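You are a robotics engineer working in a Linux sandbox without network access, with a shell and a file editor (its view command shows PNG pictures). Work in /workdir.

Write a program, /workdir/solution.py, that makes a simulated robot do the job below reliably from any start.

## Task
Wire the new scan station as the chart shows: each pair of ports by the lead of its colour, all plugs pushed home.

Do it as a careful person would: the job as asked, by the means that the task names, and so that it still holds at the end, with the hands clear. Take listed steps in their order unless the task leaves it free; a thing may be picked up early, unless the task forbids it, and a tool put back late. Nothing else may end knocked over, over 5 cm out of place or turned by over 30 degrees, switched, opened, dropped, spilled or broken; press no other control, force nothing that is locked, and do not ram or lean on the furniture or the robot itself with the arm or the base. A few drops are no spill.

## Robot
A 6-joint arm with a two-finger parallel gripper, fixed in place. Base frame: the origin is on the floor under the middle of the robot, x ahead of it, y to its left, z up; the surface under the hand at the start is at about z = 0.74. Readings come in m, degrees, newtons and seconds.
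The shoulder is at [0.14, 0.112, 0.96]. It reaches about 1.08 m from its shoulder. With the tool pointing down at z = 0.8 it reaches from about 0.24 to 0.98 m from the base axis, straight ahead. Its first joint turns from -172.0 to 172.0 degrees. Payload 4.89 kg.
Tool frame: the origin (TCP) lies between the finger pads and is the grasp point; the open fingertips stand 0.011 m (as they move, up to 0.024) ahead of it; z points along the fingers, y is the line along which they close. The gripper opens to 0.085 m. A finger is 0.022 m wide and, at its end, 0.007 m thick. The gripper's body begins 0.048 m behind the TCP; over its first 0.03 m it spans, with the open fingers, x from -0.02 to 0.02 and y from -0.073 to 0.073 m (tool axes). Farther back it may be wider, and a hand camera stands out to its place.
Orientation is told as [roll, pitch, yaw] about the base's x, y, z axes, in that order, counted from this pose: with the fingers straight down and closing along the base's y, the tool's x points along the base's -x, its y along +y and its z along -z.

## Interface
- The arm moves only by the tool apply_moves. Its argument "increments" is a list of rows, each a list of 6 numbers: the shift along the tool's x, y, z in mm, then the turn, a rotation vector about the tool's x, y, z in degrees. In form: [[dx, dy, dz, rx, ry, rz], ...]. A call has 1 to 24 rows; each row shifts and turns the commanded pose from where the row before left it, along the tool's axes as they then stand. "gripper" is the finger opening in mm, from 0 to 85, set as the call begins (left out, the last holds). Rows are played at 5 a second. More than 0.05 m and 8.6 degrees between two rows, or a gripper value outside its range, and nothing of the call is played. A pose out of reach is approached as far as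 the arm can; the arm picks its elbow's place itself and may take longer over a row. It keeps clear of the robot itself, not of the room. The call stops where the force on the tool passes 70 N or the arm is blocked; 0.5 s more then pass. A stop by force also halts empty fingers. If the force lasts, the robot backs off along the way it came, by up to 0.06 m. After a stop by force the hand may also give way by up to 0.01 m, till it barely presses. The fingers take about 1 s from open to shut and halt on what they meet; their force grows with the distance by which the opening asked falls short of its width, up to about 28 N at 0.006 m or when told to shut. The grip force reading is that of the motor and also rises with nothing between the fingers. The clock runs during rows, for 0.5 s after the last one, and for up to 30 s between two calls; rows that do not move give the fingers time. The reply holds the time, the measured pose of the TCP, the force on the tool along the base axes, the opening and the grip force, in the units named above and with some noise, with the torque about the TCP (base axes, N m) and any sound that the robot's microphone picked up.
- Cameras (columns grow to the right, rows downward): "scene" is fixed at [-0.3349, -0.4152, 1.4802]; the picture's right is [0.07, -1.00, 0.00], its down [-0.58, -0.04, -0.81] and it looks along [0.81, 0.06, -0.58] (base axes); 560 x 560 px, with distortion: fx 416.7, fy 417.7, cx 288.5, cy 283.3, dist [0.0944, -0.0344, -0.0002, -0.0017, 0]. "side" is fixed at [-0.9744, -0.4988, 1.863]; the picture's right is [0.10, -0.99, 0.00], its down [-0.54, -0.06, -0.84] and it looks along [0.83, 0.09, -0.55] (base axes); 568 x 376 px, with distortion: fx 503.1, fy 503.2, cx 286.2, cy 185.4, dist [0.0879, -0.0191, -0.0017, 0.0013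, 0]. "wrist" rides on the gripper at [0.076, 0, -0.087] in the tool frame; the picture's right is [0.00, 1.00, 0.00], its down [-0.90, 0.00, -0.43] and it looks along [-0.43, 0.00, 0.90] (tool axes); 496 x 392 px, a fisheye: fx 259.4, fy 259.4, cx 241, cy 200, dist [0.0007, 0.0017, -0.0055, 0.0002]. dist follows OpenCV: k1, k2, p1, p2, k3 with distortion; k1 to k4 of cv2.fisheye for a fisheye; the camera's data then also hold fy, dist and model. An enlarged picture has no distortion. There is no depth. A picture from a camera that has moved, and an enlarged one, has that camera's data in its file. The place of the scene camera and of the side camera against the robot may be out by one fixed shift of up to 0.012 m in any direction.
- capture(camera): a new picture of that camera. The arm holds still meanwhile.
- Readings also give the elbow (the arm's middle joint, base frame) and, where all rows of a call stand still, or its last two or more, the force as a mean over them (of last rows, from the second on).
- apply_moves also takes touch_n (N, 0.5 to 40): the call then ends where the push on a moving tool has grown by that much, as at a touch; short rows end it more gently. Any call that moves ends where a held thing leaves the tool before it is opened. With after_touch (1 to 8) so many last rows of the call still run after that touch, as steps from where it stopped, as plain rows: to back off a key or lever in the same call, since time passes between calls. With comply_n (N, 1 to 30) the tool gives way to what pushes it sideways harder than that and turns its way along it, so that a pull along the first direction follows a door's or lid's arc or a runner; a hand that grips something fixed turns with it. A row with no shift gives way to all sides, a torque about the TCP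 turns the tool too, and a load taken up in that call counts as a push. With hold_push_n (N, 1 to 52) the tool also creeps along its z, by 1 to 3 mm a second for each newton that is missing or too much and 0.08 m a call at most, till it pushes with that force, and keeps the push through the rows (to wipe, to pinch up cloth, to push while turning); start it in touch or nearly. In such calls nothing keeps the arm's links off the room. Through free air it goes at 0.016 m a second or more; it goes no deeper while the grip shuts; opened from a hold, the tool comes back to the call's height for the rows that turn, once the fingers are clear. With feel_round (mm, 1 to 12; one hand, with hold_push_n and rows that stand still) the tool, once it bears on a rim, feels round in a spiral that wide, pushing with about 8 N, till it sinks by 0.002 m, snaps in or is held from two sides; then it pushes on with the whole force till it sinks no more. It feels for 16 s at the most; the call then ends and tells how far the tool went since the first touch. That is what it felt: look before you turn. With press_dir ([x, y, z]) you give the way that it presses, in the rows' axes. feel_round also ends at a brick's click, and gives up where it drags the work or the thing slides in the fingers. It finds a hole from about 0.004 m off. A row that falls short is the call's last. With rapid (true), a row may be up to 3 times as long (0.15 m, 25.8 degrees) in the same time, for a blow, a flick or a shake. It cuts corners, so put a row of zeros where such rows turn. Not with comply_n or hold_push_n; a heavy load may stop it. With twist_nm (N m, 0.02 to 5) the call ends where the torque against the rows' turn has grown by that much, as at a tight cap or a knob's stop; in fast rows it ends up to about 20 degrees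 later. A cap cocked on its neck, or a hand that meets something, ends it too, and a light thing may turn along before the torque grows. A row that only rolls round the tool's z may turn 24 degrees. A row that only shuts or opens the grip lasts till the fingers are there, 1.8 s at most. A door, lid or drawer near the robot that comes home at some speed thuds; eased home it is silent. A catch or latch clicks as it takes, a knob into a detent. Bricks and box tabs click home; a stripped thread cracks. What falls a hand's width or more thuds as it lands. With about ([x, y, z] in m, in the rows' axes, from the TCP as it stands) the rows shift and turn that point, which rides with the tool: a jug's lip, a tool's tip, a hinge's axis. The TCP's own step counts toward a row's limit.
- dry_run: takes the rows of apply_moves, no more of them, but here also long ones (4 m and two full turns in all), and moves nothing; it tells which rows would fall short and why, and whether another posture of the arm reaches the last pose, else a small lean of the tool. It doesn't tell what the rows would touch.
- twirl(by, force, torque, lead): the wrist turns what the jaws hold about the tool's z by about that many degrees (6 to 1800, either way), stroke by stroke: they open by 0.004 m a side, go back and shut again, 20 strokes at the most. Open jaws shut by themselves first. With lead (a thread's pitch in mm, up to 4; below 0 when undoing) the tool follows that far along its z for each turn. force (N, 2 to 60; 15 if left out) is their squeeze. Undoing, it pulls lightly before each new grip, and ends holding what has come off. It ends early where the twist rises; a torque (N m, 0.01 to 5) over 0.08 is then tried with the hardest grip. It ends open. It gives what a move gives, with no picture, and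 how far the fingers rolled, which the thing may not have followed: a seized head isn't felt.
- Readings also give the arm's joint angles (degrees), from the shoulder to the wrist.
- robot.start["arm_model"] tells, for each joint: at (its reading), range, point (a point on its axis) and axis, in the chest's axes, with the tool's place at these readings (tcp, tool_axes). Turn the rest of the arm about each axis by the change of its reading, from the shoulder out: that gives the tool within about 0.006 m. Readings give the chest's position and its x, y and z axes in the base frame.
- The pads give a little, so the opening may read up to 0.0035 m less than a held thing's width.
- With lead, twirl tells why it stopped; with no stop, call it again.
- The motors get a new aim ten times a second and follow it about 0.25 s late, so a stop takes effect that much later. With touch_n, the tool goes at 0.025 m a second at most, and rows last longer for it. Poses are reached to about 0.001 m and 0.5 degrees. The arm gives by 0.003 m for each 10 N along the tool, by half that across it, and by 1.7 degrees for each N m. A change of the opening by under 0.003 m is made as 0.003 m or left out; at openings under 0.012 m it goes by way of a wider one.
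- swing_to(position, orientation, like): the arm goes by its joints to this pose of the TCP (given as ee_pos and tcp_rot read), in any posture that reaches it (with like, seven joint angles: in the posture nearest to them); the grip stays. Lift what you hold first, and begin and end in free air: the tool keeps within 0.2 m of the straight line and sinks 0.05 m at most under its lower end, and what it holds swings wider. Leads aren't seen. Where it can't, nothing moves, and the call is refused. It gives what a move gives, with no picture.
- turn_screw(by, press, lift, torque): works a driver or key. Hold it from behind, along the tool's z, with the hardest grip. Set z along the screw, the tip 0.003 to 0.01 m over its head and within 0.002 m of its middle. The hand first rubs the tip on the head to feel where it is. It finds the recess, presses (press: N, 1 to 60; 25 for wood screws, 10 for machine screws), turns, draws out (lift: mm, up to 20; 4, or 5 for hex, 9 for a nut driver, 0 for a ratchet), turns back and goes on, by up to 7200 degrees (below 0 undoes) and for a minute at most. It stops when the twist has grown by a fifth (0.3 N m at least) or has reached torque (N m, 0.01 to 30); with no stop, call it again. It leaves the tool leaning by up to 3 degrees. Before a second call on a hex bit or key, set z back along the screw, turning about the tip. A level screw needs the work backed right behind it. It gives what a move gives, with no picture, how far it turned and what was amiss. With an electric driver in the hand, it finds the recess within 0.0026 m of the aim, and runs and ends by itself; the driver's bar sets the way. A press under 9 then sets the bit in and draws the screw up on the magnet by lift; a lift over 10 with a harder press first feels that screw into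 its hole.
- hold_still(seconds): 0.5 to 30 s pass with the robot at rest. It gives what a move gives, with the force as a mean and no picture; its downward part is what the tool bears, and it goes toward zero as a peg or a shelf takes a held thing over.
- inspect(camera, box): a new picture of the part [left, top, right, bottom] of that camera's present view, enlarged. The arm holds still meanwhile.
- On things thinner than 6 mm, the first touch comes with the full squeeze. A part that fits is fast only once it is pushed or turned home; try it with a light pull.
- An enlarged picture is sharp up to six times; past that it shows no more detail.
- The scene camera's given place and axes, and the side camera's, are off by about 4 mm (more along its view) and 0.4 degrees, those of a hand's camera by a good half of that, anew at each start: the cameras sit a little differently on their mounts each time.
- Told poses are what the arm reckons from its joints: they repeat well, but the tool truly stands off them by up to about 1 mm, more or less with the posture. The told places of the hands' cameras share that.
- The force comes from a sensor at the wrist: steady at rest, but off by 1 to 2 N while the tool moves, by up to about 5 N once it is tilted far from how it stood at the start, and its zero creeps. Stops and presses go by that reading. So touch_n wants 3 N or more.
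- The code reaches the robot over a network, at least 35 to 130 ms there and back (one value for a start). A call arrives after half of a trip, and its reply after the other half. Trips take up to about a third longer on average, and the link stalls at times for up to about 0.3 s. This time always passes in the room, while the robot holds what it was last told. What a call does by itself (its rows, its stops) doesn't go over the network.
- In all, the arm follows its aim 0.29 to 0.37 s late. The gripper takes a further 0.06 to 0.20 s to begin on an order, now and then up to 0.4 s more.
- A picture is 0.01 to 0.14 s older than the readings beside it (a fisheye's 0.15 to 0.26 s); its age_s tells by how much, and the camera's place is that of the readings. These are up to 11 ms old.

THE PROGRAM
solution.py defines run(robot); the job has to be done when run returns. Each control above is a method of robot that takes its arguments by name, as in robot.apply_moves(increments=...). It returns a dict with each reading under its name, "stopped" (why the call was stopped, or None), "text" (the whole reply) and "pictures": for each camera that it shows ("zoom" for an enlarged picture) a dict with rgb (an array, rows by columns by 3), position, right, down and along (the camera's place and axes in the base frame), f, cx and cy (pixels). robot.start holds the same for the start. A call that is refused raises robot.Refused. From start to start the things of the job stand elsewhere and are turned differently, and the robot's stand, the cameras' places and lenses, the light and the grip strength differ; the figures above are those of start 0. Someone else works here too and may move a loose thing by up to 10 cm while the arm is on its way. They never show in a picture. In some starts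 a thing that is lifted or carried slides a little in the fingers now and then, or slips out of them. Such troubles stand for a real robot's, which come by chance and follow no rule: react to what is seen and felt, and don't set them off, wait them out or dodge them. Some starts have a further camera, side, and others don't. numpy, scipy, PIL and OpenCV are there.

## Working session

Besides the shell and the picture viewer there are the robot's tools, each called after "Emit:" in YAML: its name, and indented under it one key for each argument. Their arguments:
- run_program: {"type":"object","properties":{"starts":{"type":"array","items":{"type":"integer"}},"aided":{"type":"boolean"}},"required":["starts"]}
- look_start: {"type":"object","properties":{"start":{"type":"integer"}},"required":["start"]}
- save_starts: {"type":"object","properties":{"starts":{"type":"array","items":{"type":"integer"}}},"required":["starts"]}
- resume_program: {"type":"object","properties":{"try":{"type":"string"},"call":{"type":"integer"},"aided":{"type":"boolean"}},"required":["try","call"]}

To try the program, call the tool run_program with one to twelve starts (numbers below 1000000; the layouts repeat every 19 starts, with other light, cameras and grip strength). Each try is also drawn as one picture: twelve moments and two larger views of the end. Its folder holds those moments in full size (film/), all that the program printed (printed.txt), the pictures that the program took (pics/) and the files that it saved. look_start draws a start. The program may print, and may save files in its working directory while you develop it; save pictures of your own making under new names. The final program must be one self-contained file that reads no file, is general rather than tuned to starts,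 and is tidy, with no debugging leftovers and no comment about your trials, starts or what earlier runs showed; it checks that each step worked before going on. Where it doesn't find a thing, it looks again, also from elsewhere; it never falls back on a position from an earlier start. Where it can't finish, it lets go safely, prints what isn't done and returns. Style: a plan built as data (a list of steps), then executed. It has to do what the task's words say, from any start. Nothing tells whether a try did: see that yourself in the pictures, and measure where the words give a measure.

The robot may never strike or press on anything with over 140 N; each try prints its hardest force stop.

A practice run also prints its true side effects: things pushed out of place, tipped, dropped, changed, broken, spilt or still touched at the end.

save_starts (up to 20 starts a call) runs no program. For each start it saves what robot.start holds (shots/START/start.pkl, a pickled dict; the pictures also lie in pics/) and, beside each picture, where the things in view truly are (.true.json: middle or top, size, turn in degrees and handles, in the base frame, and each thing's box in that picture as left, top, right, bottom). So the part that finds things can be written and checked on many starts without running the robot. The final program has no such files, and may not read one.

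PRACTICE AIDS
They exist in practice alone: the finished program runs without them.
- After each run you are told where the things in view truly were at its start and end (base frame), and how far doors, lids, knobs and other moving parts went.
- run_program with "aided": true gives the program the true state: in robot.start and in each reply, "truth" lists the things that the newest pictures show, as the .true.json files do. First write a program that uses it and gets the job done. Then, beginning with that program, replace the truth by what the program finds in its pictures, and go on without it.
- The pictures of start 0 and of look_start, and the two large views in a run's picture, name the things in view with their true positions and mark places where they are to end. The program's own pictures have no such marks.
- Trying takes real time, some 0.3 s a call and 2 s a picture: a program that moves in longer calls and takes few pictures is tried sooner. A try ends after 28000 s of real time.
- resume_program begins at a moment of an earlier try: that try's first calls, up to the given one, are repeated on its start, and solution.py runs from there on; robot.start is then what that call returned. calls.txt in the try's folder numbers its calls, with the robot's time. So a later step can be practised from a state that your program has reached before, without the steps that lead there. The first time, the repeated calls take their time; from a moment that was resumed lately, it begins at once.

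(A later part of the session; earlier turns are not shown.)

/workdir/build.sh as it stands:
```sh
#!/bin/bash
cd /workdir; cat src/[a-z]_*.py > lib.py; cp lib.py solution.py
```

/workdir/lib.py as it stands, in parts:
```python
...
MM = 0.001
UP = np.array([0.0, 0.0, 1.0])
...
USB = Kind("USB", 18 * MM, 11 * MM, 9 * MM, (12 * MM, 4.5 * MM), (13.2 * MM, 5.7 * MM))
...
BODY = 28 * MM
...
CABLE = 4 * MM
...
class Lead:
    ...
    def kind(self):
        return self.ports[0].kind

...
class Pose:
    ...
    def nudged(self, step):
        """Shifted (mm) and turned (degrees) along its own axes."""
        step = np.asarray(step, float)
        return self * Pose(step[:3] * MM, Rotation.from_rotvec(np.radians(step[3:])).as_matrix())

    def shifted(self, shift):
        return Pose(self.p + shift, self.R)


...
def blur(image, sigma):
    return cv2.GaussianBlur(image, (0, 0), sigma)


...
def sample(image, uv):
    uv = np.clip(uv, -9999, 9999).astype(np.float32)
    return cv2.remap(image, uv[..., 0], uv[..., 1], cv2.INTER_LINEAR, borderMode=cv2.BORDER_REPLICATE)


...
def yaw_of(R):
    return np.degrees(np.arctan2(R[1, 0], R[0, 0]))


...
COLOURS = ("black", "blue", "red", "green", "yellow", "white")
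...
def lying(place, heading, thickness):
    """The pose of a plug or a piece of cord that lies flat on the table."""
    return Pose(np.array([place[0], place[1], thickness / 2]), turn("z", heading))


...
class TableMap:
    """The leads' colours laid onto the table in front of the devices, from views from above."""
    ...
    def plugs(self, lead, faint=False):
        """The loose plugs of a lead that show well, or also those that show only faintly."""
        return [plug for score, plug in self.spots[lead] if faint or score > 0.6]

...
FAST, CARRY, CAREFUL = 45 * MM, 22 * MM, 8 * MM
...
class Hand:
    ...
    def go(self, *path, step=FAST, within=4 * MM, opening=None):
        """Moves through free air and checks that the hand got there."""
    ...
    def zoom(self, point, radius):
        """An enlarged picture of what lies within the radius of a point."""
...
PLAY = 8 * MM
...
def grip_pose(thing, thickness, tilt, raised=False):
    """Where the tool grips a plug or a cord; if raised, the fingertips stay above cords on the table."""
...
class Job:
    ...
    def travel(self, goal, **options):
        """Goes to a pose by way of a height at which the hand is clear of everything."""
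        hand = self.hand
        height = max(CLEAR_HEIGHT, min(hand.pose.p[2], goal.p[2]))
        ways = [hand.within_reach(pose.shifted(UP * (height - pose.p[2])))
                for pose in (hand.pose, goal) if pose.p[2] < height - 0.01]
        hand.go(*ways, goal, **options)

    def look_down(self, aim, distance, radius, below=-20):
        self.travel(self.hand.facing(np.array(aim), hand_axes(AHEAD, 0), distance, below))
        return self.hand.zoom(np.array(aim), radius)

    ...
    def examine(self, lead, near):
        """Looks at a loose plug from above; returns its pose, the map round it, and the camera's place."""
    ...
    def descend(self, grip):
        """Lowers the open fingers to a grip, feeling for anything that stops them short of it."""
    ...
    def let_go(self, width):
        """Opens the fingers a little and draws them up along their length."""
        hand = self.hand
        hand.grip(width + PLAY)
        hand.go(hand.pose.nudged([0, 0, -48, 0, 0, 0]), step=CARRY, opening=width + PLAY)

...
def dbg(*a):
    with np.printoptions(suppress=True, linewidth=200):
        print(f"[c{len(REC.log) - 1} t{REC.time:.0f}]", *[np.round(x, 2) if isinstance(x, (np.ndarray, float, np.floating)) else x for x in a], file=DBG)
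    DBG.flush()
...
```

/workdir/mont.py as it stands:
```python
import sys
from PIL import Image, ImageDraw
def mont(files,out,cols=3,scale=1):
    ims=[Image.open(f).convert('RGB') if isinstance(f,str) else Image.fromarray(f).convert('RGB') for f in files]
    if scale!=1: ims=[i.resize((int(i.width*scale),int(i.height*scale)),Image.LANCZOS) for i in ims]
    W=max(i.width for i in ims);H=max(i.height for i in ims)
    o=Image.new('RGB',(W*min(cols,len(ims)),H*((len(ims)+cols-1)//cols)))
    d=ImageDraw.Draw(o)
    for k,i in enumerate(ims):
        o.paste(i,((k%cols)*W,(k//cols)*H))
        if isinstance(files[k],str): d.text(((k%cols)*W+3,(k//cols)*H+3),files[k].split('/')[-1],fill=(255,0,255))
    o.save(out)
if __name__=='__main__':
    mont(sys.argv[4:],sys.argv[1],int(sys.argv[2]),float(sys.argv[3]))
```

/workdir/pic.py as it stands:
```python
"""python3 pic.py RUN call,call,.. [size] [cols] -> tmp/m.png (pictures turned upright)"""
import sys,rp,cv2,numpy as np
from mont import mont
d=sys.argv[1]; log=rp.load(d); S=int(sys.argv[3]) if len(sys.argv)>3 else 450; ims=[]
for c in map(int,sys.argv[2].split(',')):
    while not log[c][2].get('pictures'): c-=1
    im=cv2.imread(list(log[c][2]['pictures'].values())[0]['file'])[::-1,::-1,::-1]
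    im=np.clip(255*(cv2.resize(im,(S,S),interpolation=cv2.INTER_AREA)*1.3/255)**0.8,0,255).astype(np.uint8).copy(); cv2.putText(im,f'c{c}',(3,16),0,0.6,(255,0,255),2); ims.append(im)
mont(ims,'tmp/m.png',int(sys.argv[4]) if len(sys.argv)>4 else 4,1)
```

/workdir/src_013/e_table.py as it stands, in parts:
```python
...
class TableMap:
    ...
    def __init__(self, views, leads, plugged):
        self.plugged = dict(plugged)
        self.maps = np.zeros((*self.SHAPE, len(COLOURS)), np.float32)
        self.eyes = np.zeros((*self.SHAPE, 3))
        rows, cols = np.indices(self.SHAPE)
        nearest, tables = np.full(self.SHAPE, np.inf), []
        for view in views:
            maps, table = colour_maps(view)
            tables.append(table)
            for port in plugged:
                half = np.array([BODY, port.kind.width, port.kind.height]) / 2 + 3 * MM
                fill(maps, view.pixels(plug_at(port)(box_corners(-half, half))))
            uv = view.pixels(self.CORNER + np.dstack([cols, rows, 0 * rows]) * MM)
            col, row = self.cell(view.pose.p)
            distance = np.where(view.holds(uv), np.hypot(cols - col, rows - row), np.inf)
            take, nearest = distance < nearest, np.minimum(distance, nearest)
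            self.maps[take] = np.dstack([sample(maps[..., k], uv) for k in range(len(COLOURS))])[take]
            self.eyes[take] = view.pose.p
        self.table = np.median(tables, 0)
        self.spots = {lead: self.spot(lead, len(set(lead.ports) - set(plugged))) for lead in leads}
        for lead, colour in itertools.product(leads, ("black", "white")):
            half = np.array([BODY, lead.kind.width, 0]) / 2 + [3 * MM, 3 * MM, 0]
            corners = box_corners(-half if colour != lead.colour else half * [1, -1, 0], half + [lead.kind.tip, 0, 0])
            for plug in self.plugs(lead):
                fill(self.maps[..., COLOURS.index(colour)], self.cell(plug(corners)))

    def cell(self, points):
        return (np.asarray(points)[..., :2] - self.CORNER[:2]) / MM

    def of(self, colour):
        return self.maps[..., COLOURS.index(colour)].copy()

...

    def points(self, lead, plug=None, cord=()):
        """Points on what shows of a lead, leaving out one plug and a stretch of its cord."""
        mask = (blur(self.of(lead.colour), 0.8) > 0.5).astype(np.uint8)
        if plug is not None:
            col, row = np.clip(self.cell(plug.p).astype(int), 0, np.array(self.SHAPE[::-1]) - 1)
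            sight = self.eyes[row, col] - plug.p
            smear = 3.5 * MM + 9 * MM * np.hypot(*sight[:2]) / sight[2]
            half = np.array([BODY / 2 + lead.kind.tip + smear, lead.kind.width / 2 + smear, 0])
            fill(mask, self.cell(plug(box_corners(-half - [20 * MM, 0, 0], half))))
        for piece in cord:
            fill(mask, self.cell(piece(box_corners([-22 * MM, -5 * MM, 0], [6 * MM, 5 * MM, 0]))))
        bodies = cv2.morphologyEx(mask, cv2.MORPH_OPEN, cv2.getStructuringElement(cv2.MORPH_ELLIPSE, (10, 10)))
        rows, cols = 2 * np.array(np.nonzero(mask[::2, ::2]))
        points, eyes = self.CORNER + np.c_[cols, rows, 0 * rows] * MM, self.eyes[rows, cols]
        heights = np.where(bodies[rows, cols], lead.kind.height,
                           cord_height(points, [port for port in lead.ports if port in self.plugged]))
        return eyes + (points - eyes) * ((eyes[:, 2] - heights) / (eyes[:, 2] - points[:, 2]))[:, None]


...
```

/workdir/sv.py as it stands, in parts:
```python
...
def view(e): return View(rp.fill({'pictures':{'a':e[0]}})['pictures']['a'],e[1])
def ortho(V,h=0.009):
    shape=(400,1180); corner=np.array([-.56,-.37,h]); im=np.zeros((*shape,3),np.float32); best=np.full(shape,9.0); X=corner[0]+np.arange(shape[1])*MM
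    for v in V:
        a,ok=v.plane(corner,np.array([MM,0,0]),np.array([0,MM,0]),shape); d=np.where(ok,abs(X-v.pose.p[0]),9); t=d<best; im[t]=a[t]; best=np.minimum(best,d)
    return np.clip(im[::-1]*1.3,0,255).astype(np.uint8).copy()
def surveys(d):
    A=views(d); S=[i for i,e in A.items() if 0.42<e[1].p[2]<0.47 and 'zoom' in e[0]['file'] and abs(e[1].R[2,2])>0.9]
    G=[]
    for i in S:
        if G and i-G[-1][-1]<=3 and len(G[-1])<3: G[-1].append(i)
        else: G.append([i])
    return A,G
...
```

View /workdir/tmp/sv.png

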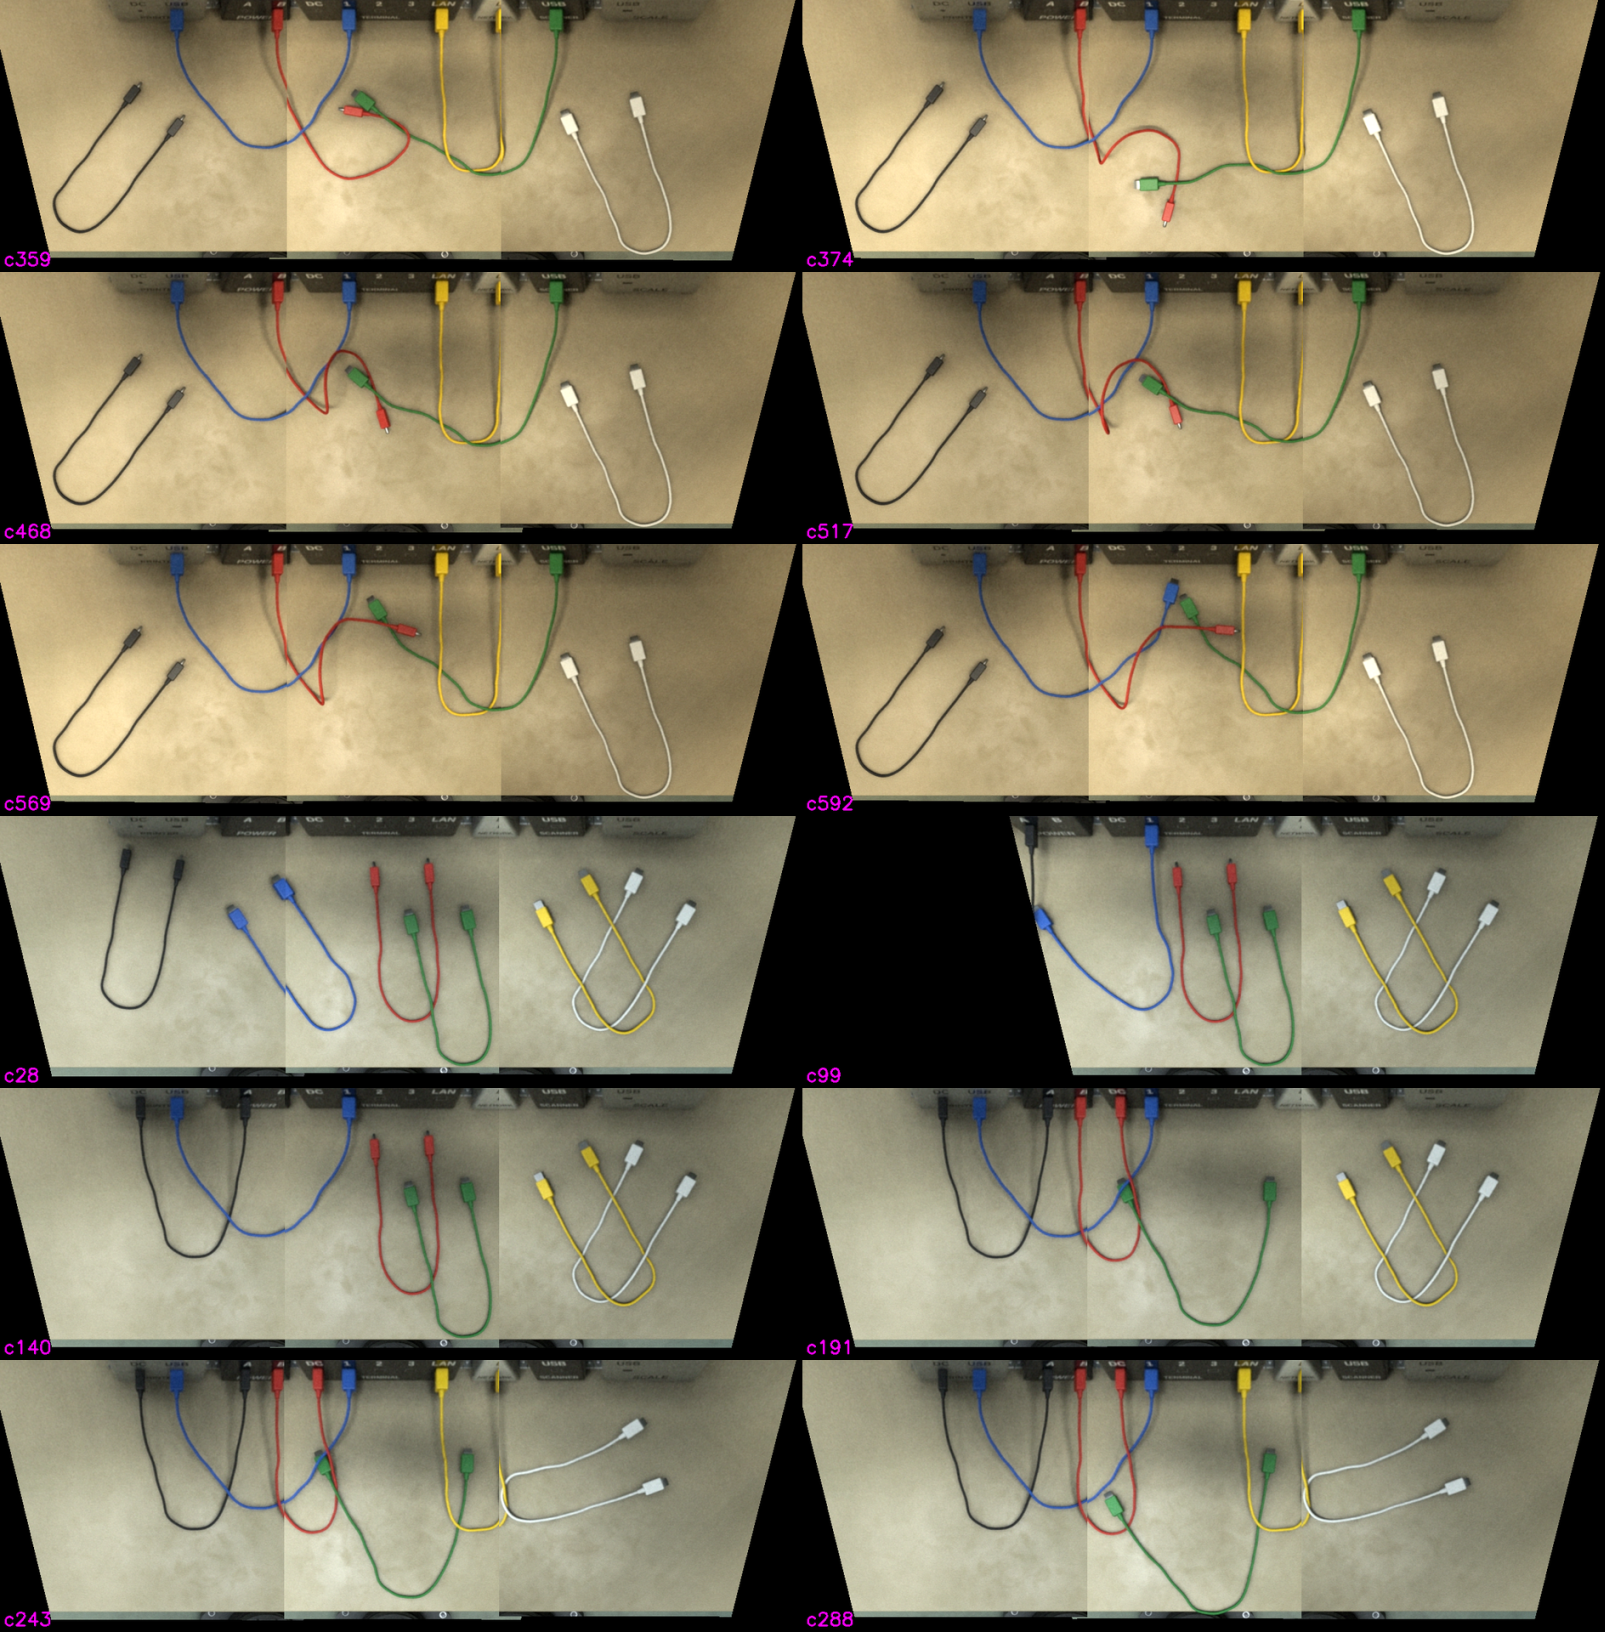

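```bash
cd /workdir && cat > tmp/e2.py <<'E'
def exp(job, P):
    hand = job.hand
    for n, c in (("POWER B", "red"), ("PRINTER USB", "blue"), ("TERMINAL 1", "blue")): job.plugged[P[n]] = c
    L = {l.colour: l for l in job.leads}
    lead = L["red"]
    plug, table, eye = job.examine(lead, np.array([28, -100, 6.5]) * MM)
    tip = lying(plug([BODY / 2 + 14 * MM, 0, 0]), yaw_of(plug.R), CABLE)
    grip = grip_pose(tip, CABLE, 0); width = lead.kind.tip_size[0]
    job.travel(grip.nudged([0, 0, -48, 0, 0, 0]), opening=width + PLAY)
    job.descend(grip); hand.grip(0); dbg("tip", hand.opening / MM, hand.squeeze)
    end = grip.shifted(np.array([-45, 0, 0]) * MM)
    hand.go(grip.shifted(60 * MM * UP), step=CAREFUL)
    hand.zoom(plug.p + 40 * MM * UP, 0.08)
    hand.go(end.shifted(60 * MM * UP), end.shifted(np.array([0, 15, 1.5]) * MM), step=CAREFUL)
    job.let_go(width)
    job.look_down((0.02, -0.15, 0), 0.3, 0.13)
E
python3 mkresume.py runs/014_start23459 tmp/e2.py
```

```text
(no output)
```

Emit:
resume_program:
  try: "014_start23459"
  call: 116

```text
start 23459: the program ran to its end; ended at 221 s after 14 calls; force stops 0; side effects: none; picture: runs/015_start23459/film.png
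truly, at the start (base frame, m): black lead middle [0.644, -0.034, 0.743]; black plug middle [0.701, -0.155, 0.746], turned -172.0 degrees; black plug middle [0.621, -0.165, 0.746], turned -172.0 degrees; blue lead middle [0.537, -0.141, 0.742]; blue plug middle [0.605, -0.255, 0.745], turned -167.0 degrees; blue plug middle [0.527, -0.274, 0.745], turned -167.0 degrees; red lead middle [0.31, -0.354, 0.744]; red plug middle [0.435, -0.349, 0.746], turned -111.0 degrees; red plug middle [0.427, -0.431, 0.746], turned -110.0 degrees; green lead middle [0.279, -0.392, 0.743]; green plug middle [0.396, -0.46, 0.746], turned -136.0 degrees; green plug middle [0.335, -0.513, 0.745], turned -138.0 degrees; yellow lead middle [0.187, -0.549, 0.744]; yellow plug middle [0.3, -0.62, 0.747], turned -137.0 degrees; yellow plug middle [0.242, -0.674, 0.747], turned -138.0 degrees; white lead middle [0.069, -0.571, 0.742]
truly, at the end (base frame, m): black lead middle [0.644, -0.034, 0.743]; black plug middle [0.701, -0.155, 0.746], turned -172.0 degrees; black plug middle [0.621, -0.165, 0.746], turned -172.0 degrees; blue lead middle [0.554, -0.281, 0.761]; blue plug middle [0.721, -0.269, 0.78], turned -135.0 degrees; blue plug middle [0.539, -0.452, 0.78], turned -135.0 degrees; red lead middle [0.466, -0.306, 0.751]; red plug middle [0.625, -0.366, 0.78], turned -135.0 degrees; red plug middle [0.469, -0.421, 0.746], turned -129.0 degrees; green lead middle [0.325, -0.364, 0.743]; green plug middle [0.442, -0.429, 0.746], turned -158.0 degrees; green plug middle [0.336, -0.512, 0.745], turned -148.0 degrees; yellow lead middle [0.187, -0.549, 0.744]; yellow plug middle [0.3, -0.62, 0.747], turned -137.0 degrees; yellow plug middle [0.242, -0.674, 0.747], turned -138.0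 degrees; white lead middle [0.069, -0.571, 0.742]
```

```bash
cd /workdir && cat runs/015_start23459/dbg.txt | grep -v spots; ls runs/015_start23459/pics; python3 pic.py runs/015_start23459 3,9,14 500 3
```

```text
[c0 t0] station [ 519.29 -491.06  739.58] -134.94 fix [-2.29  0.43 -1.85] [0.16 0.07 0.16] rot
[c3 t200]  above [  28.49 -100.47    6.5 ] [95.8  0.   0. ] 0.97 moved [ 0.49 -0.47  0.  ]
[c6 t207]  landed True [0.28 0.23 0.  ]
[c7 t209] tip 5.4 29.9
145_zoom.json
145_zoom.png
148_zoom.json
148_zoom.png
155_zoom.json
155_zoom.png
161_zoom.json
161_zoom.png
```

View /workdir/tmp/m.png

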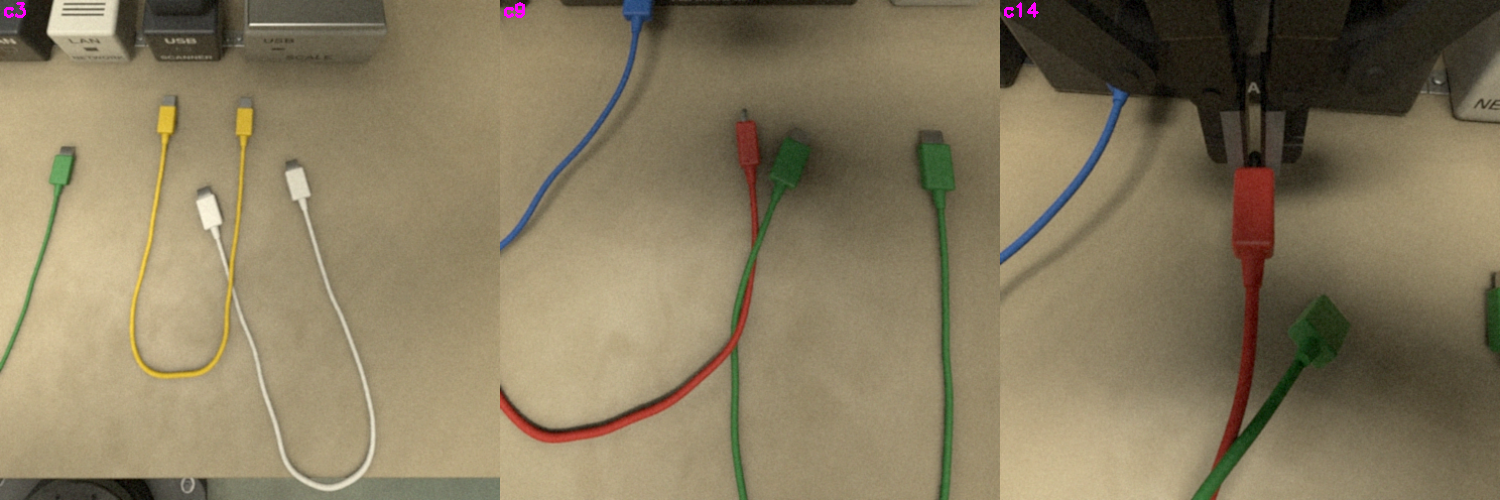

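```bash
cd /workdir && sed -e 's/L\["red"\]/L["green"]/; s/\[28, -100, 6.5\]/[53, -108, 5.5]/; s/\[-45, 0, 0\]/[-70, 0, 0]/; s/60 \* MM \* UP/30 * MM * UP/g' tmp/e2.py > tmp/e3.py; python3 mkresume.py runs/014_start23459 tmp/e3.py
```

```text
(no output)
```

Emit:
resume_program:
  try: "014_start23459"
  call: 116

```text
start 23459: the program ran to its end; ended at 221 s after 14 calls; force stops 0; side effects: none; picture: runs/016_start23459/film.png
truly, at the start (base frame, m): black lead middle [0.644, -0.034, 0.743]; black plug middle [0.701, -0.155, 0.746], turned -172.0 degrees; black plug middle [0.621, -0.165, 0.746], turned -172.0 degrees; blue lead middle [0.537, -0.141, 0.742]; blue plug middle [0.605, -0.255, 0.745], turned -167.0 degrees; blue plug middle [0.527, -0.274, 0.745], turned -167.0 degrees; red lead middle [0.31, -0.354, 0.744]; red plug middle [0.435, -0.349, 0.746], turned -111.0 degrees; red plug middle [0.427, -0.431, 0.746], turned -110.0 degrees; green lead middle [0.279, -0.392, 0.743]; green plug middle [0.396, -0.46, 0.746], turned -136.0 degrees; green plug middle [0.335, -0.513, 0.745], turned -138.0 degrees; yellow lead middle [0.187, -0.549, 0.744]; yellow plug middle [0.3, -0.62, 0.747], turned -137.0 degrees; yellow plug middle [0.242, -0.674, 0.747], turned -138.0 degrees; white lead middle [0.069, -0.571, 0.742]
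truly, at the end (base frame, m): black lead middle [0.644, -0.034, 0.743]; black plug middle [0.701, -0.155, 0.746], turned -172.0 degrees; black plug middle [0.621, -0.165, 0.746], turned -172.0 degrees; blue lead middle [0.553, -0.281, 0.762]; blue plug middle [0.721, -0.269, 0.78], turned -135.0 degrees; blue plug middle [0.539, -0.452, 0.78], turned -135.0 degrees; red lead middle [0.473, -0.301, 0.751]; red plug middle [0.625, -0.366, 0.78], turned -135.0 degrees; red plug middle [0.422, -0.446, 0.746], turned -173.0 degrees; green lead middle [0.33, -0.359, 0.742]; green plug middle [0.46, -0.412, 0.745], turned -152.0 degrees; green plug middle [0.335, -0.512, 0.745], turned -148.0 degrees; yellow lead middle [0.187, -0.549, 0.744]; yellow plug middle [0.3, -0.62, 0.747], turned -137.0 degrees; yellow plug middle [0.242, -0.674, 0.747], turned -138.0 degrees; white lead middle [0.069, -0.571, 0.742]
```

```bash
cd /workdir && cat > lastpics.py <<'E'
"""python3 lastpics.py RUN:idx,idx ... -> tmp/m.png (pictures by their place in pics/)"""
import sys,glob,cv2,numpy as np
from mont import mont
ims=[]
for a in sys.argv[1:]:
    d,sel=a.split(':'); F=sorted(glob.glob(d+'/pics/*.png'),key=lambda f:int(f.split('/')[-1].split('_')[0]))
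    for k in map(int,sel.split(',')):
        im=cv2.imread(F[k])[::-1,::-1,::-1]; im=np.clip(255*(cv2.resize(im,(420,420),interpolation=cv2.INTER_AREA)*1.3/255)**0.8,0,255).astype(np.uint8).copy()
        cv2.putText(im,f'{d[5:8]} {k}',(3,16),0,0.6,(255,0,255),2); ims.append(im)
mont(ims,'tmp/m.png',min(4,len(ims)),1)
E
python3 lastpics.py runs/015_start23459:-1 runs/016_start23459:-2,-1
```

```text
(no output)
```

View /workdir/tmp/m.png

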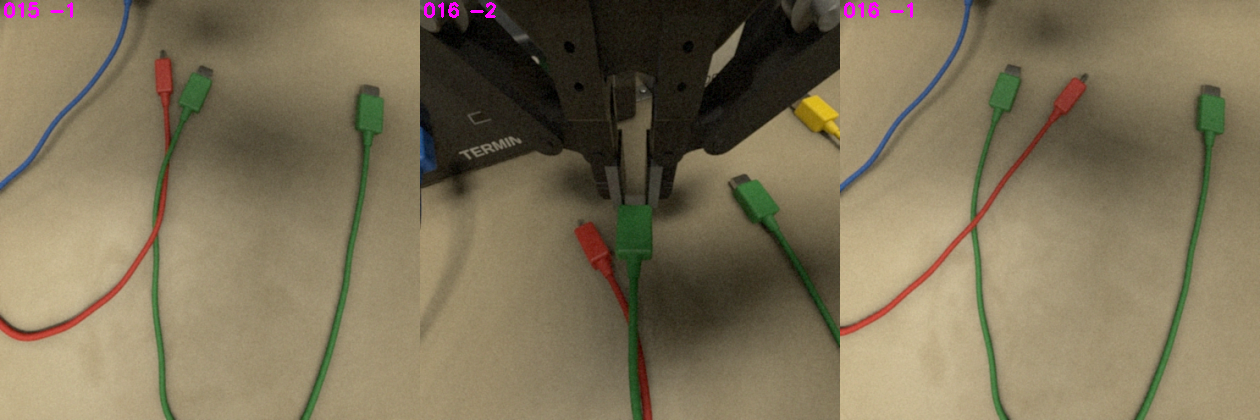

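```bash
cd /workdir && cp -r src src_014 && python3 - <<'E'
p='src/e_table.py'; s=open(p).read()
s=s.replace("self.plugged = dict(plugged)","self.plugged = set(plugged)")
s=s.replace("len(set(lead.ports) - set(plugged))","len(set(lead.ports) - self.plugged)")
s=s.replace('''    def points(self, lead, plug=None, cord=()):
        """Points on what shows of a lead, leaving out one plug and a stretch of its cord."""''','''    def bare(self, lead, plug):
        """The poses along a loose plug's cord up to where something covers it."""
        parts = ndimage.label(blur(self.of(lead.colour), 0.6) > 0.5)[0]
        cord = self.cord(lead, plug)
        cells = self.cell([plug([-BODY / 2 + 3 * MM, 0, 0]), *(piece.p for piece in cord)])
        own, *along = ndimage.map_coordinates(parts, cells.T[::-1], order=0)
        return cord[:max((k + 1 for k, part in enumerate(along) if part == own > 0), default=0)]

    def beneath(self, lead, plug):
        """The leads that the bare part of a loose plug's cord lies upon, and how far behind the plug."""
        cord, found = self.bare(lead, plug), {}
        flanks = np.array(list(itertools.product((-2, 0, 2), (3, 5, 7), [0]))) * MM
        for other in self.spots if cord else ():
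            chance = self.of(other.colour)
            left, right = (sample(chance, self.cell([piece(side * flanks) for piece in cord])).max(1) > 0.6
                           for side in (1, -1))
            crossed = np.flatnonzero(left & ndimage.maximum_filter1d(right, 9))
            if other is not lead and len(crossed):
                found[other] = np.linalg.norm(cord[crossed[0]].p - plug.p)
        return found

    def points(self, lead, plug=None, cord=()):
        """Points on what shows of a lead, leaving out one plug and a stretch of its cord."""''')
open(p,'w').write(s)
E
./build.sh; cat t10.py; cat t12.py; cat rp.py | head -40
```

```text
# planner on recorded first surveys
import sys,time,lib,pickle
from sv import *
lib.dbg=lambda *a: print(*a) if a[0]=='order' else None
P={p.name:p for p in PORTS}
leads=[Lead(c,(P[a],P[b])) for c,a,b in [("black","PRINTER DC","POWER A"),("blue","PRINTER USB","TERMINAL 1"),("red","POWER B","TERMINAL DC"),("green","TERMINAL 3","SCANNER USB"),("yellow","TERMINAL LAN","NETWORK LAN"),("white","TERMINAL 2","SCALE USB")]]
if __name__=='__main__':
  for d in sys.argv[1:]:
    A,G=surveys(d); t=time.time(); T=TableMap([view(A[i]) for i in G[0]],leads,{}); loose={}
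    for l in leads: loose.update(match_plugs(l,T.plugs(l),{}))
    t1=time.time(); wiring_order(leads,loose,T); print(len(loose),t1-t,time.time()-t1)
# grip and tug choice on recorded tries -> tmp/tugsN.png
import sys,re,lib,time
from sv import *
from t10 import leads,P
from multiprocessing import Pool
lib.dbg=lambda *a: None
def one(d):
    A=views(d); plugged={}; seen=set(); out=[]
    for ln in open(d+'/dbg.txt'):
        m=re.match(r'\[c(\d+) t\d+\] == (\w+) ([A-Z0-9 ]+?) \[',ln)
        if m: lead=[l for l in leads if l.colour==m[2]][0]; port=P[m[3]]; plugged.pop(port,None)
        if 'snap' in ln: plugged[port]=lead.colour
        m=re.match(r'\[c(\d+) t\d+\]  above \[(.*?)\] \[(.*?)\] (\S+)',ln)
        if m:
            c=int(m[1]); plug=Pose(np.array(m[2].split(),float)*MM,Rotation.from_euler('ZYX',np.array(m[3].split(),float),degrees=True).as_matrix())
            key=tuple(np.round(plug.p*100))
            if key in seen: continue
            seen.add(key); v=view(A[c]); T=TableMap([v],leads,plugged); C=Clutter(T,lead,plug); tilt,sp=C.choose(plug,lead.kind.width,lead.kind.height,PLUG_TILTS)
            if sp<0.5*MM:
                t=time.time(); tug=choose_tug(lead,plug,T,[]); t=time.time()-t
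                S=310; cell=0.66*MM; corner=plug.p+[-S/2*cell,0.07,0]; im,_=v.plane(corner,np.array([cell,0,0]),np.array([0,-cell,0]),(S,S)); im=np.clip(im*1.25,0,255).astype(np.uint8).copy()
                to=lambda p:np.rint((np.asarray(p)-corner)[...,:2]*[1,-1]/cell).astype(np.int32)
                for q in to(np.array([p.p for p in T.cord(lead,plug)]).reshape(-1,3)): cv2.circle(im,tuple(map(int,q)),1,(255,0,255),-1)
                if tug:
                    for g,col in ((tug.grip,(0,255,255)),(tug.end,(255,128,0))):
                        for sgn in (1,-1):
                            y0=(tug.width+PLAY)/2; cv2.polylines(im,[to(g([(x*MM,sgn*y,FINGERTIP) for x,y in((-11,y0),(11,y0),(11,y0+7*MM),(-11,y0+7*MM))]))],True,col,1)
                cv2.putText(im,f'{d[5:].replace("start","")} c{c} {sp/MM:.1f} {t:.1f}s',(2,12),0,0.45,(0,0,255),1); cv2.putText(im,str(tug and tug.info),(2,S-5),0,0.45,(0,0,255),1); out.append(im)
    return out
if __name__=='__main__':
    cv2.setNumThreads(1); ims=sum(Pool().map(one,sys.argv[1:]),[]); print(len(ims))
    for k in range(0,len(ims),24): mont(ims[k:k+24],f'tmp/tugs{k//24}.png',6,1)
"""offline replay of a recorded try: python3 rp.py RUN_DIR"""
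import glob,json,sys,numpy as np
from PIL import Image
def load(d):
    log=json.load(open(d+'/log.json'))
    fs=sorted(glob.glob(d+'/pics/[0-9]*.png'),key=lambda f:int(f.split('/')[-1].split('_')[0])); first=[f for f in fs if '/000_' in f]; rest=[f for f in fs if '/000_' not in f]
    k=0
    for i,(name,kw,r) in enumerate(log):
        for c,p in (r.get('pictures') or {}).items():
            if i==0:
                ff=[f for f in first if c in f.split('/')[-1]]; p['file']=ff[0] if ff else None
            else:
                p['file']=rest[k] if k<len(rest) else None; k+=1
    return log
def fill(r):
    r=dict(r)
    if r.get('pictures'): r['pictures']={c:dict(p,rgb=np.array(Image.open(p['file']).convert('RGB'))) for c,p in r['pictures'].items()}
    return r
class Diverged(BaseException): pass
class Fake:
    offline=True
    class Refused(Exception): pass
    def __init__(s,d): s.log=load(d); s.i=0; s.start=fill(s.log[0][2])
    def __getattr__(s,name):
        def call(**kw):
            s.i+=1
            if s.i>=len(s.log) or s.log[s.i][0]!=name: raise Diverged(f'call {s.i}: {name} vs {s.log[s.i][0] if s.i<len(s.log) else None}')
            return fill(s.log[s.i][2])
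        return call
def picfile(d,call):
    log=load(d); return list(log[call][2]['pictures'].values())[0]['file']
if __name__=='__main__':
    import lib
    try: lib.run(Fake(sys.argv[1]))
    except Diverged as e: print('DIVERGED',e)
    lib.SAVE_SHOWN('tmp/')
```

```bash
cd /workdir && cat > t15.py <<'E'
# bare / beneath on first surveys -> tmp/m.png
import sys,lib
from sv import *
from t10 import leads,P
from multiprocessing import Pool
lib.dbg=lambda *a: None
def one(d):
    d,_,k=d.partition(':'); A,G=surveys(d); V=[view(A[i]) for i in G[int(k or 0)]]; T=TableMap(V,leads,{}); im=ortho(V); txt=[]
    to=lambda p:(int((p[0]+.56)/MM),int(399-(p[1]+.37)/MM))
    for l in leads:
        for plug in T.plugs(l):
            B=T.bare(l,plug); C=T.cord(l,plug); b=T.beneath(l,plug)
            if len(B)<len(C): cv2.circle(im,to(C[len(B)].p),7,(255,0,255),2)
            if b: cv2.putText(im,' '.join(f'{o.colour[:3]}{v/MM:.0f}' for o,v in b.items()),(to(plug.p)[0]-30,to(plug.p)[1]-25),0,0.7,(0,0,255),2); txt.append(1)
    cv2.putText(im,d[5:],(5,390),0,0.9,(255,0,255),2); return im[:,100:1100]
if __name__=='__main__':
    cv2.setNumThreads(1); ims=Pool().map(one,sys.argv[1:]); mont(ims,'tmp/m.png',3,0.62)
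E
python3 t15.py runs/013_start{0,3,5,7,8,9,10,13,14,16,17,18} runs/014_start{134,439,973,1925,4229,6339,14778} runs/014_start23459:4 runs/014_start47516
```

```text
(no output)
```

View /workdir/tmp/m.png

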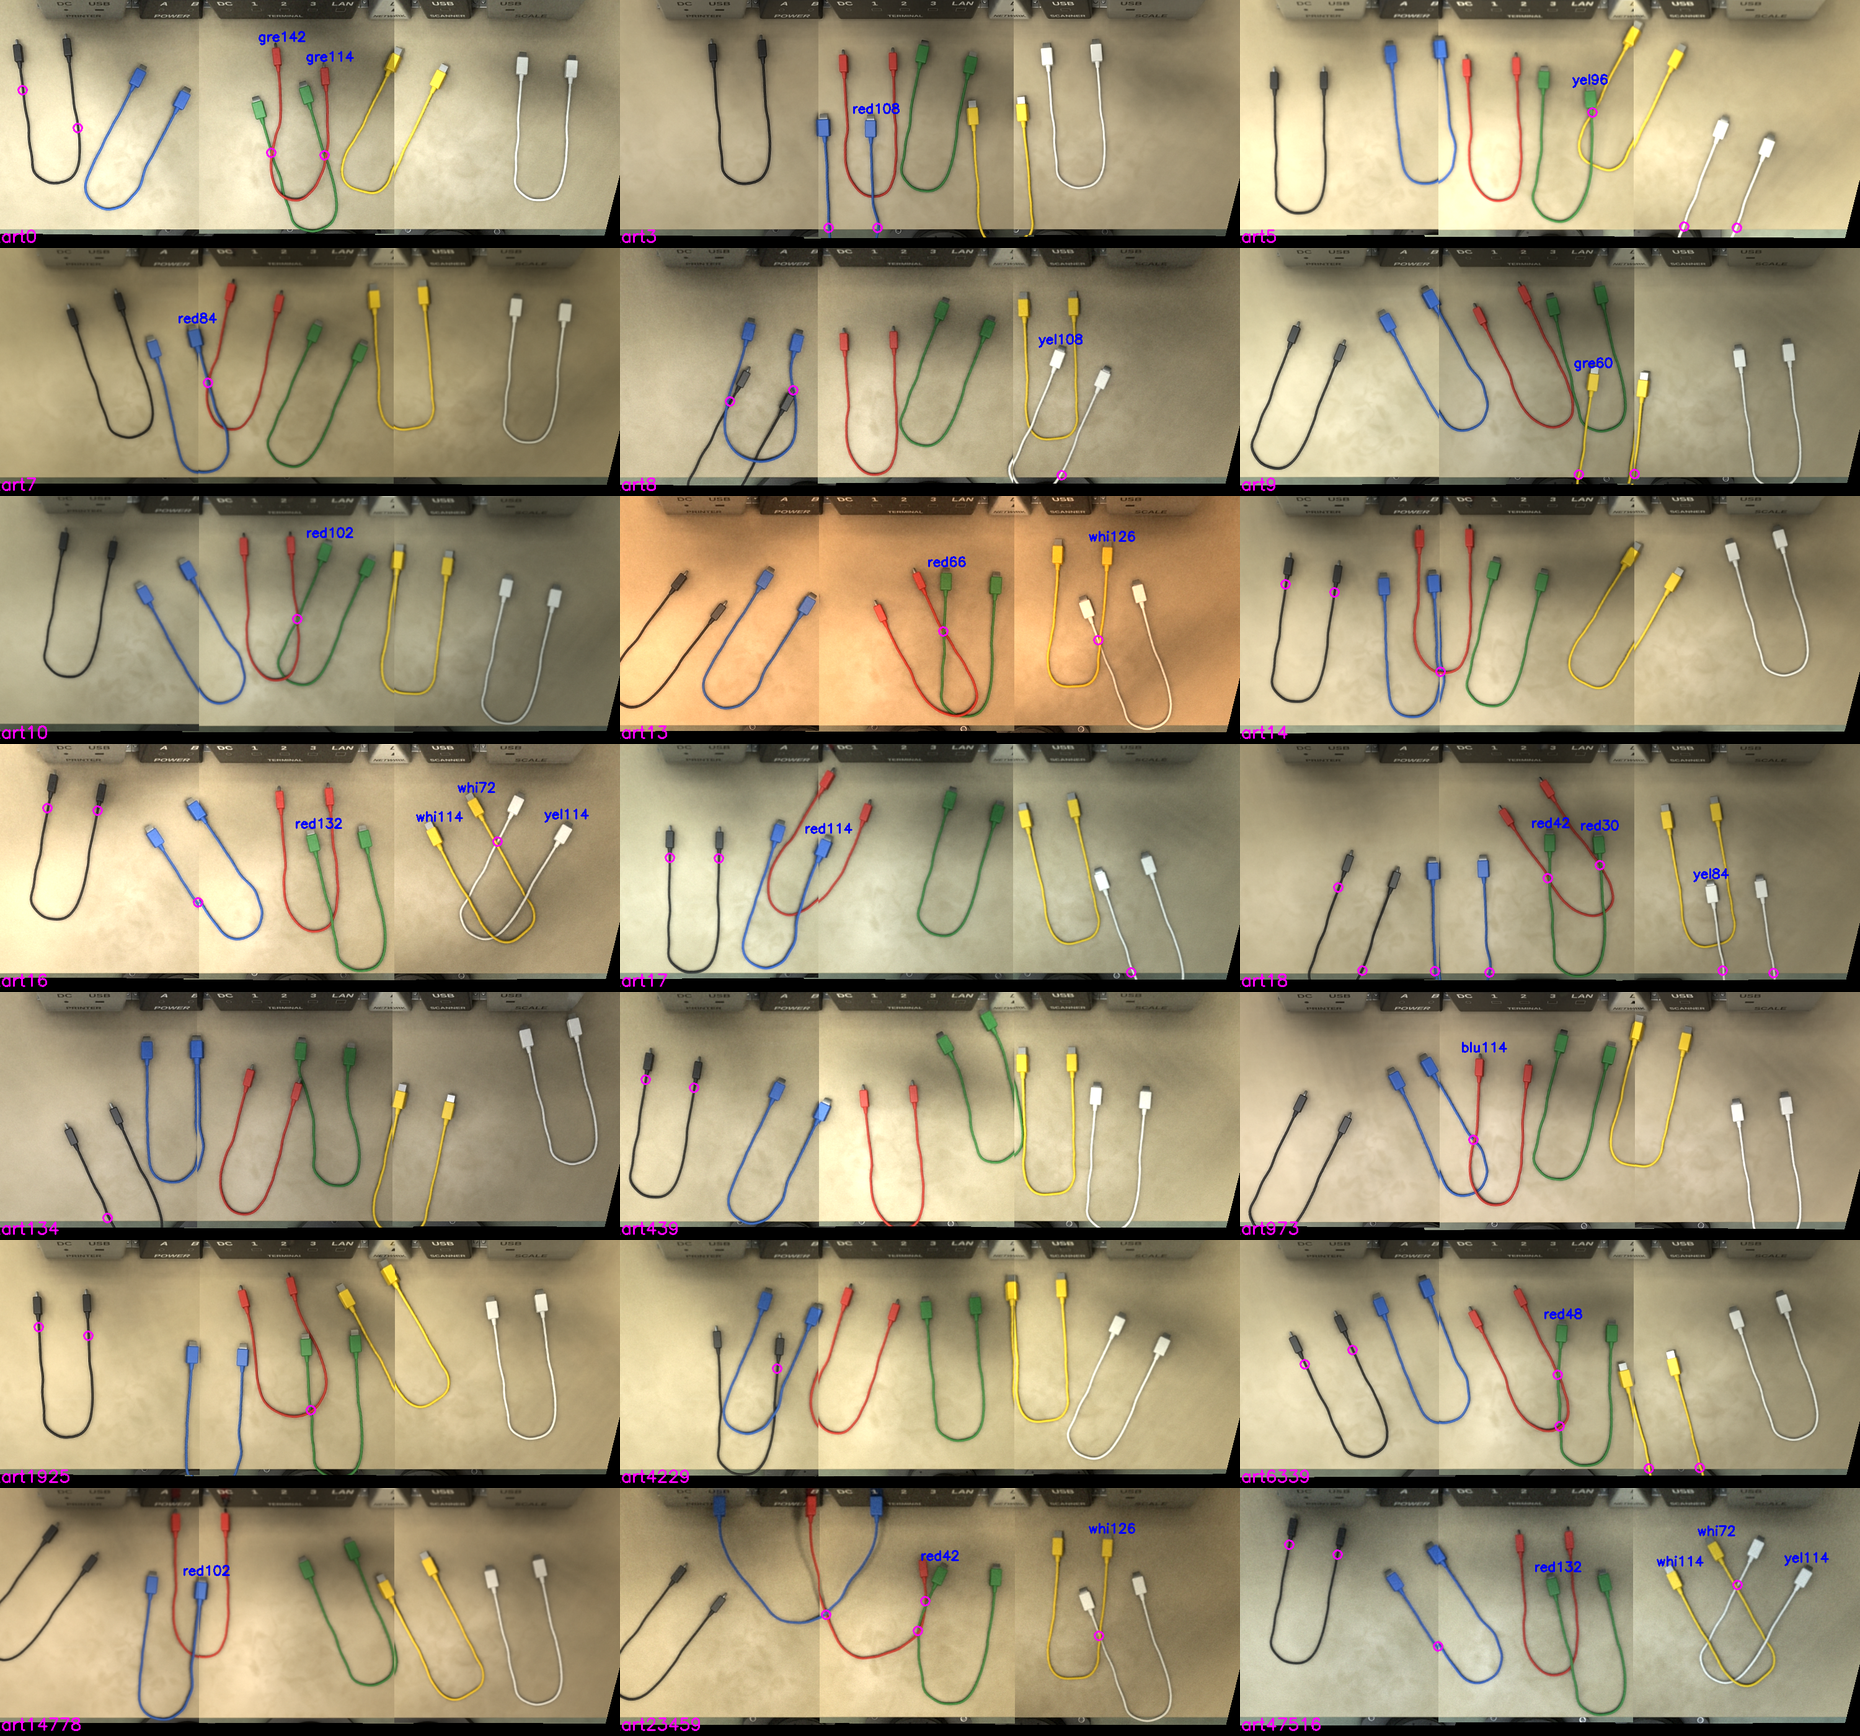

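```bash
cd /workdir && python3 - <<'E'
p='src/e_table.py'; s=open(p).read()
i=s.index('    def bare('); j=s.index('    def points(')
s=s[:i]+'''    def along(self, chance, cord, sides):
        """A map's highest value at these distances (mm) to the left of a cord, three times for each piece."""
        marks = np.array(list(itertools.product((4, 2, 0), sides, [0]))) * MM
        return sample(chance, self.cell([piece(marks) for piece in cord])).reshape(len(cord), 3, -1).max(2)

    def bare(self, lead, plug):
        """The poses along a loose plug's cord up to where another lead covers it."""
        cord = self.cord(lead, plug)
        if not cord:
            return cord
        others = np.delete(self.maps, COLOURS.index(lead.colour), 2).max(2)
        covered = (self.along(self.of(lead.colour), cord, range(-2, 3)) < 0.5) & (self.along(others, cord, [0]) > 0.5)
        return cord[:np.argmax([*covered.any(1), True])]

    def beneath(self, lead, plug):
        """The leads that the bare part of a loose plug's cord lies upon, and how far behind the plug."""
        cord, found = self.bare(lead, plug), {}
        for other in self.spots if cord else ():
            left, right = (self.along(self.of(other.colour), cord, sides).max(1) > 0.6
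                           for sides in ((3, 5, 7), (-3, -5, -7)))
            crossed = np.flatnonzero(left & ndimage.maximum_filter1d(right, 9))
            if other is not lead and len(crossed):
                found[other] = np.linalg.norm(cord[crossed[0]].p - plug.p)
        return found

'''+s[j:]
open(p,'w').write(s)
E
./build.sh; python3 t15.py runs/013_start{0,3,5,7,8,9,10,13,14,16,17,18} runs/014_start{134,439,973,1925,4229,6339,14778} runs/014_start23459:4 runs/014_start47516
```

```text
(no output)
```

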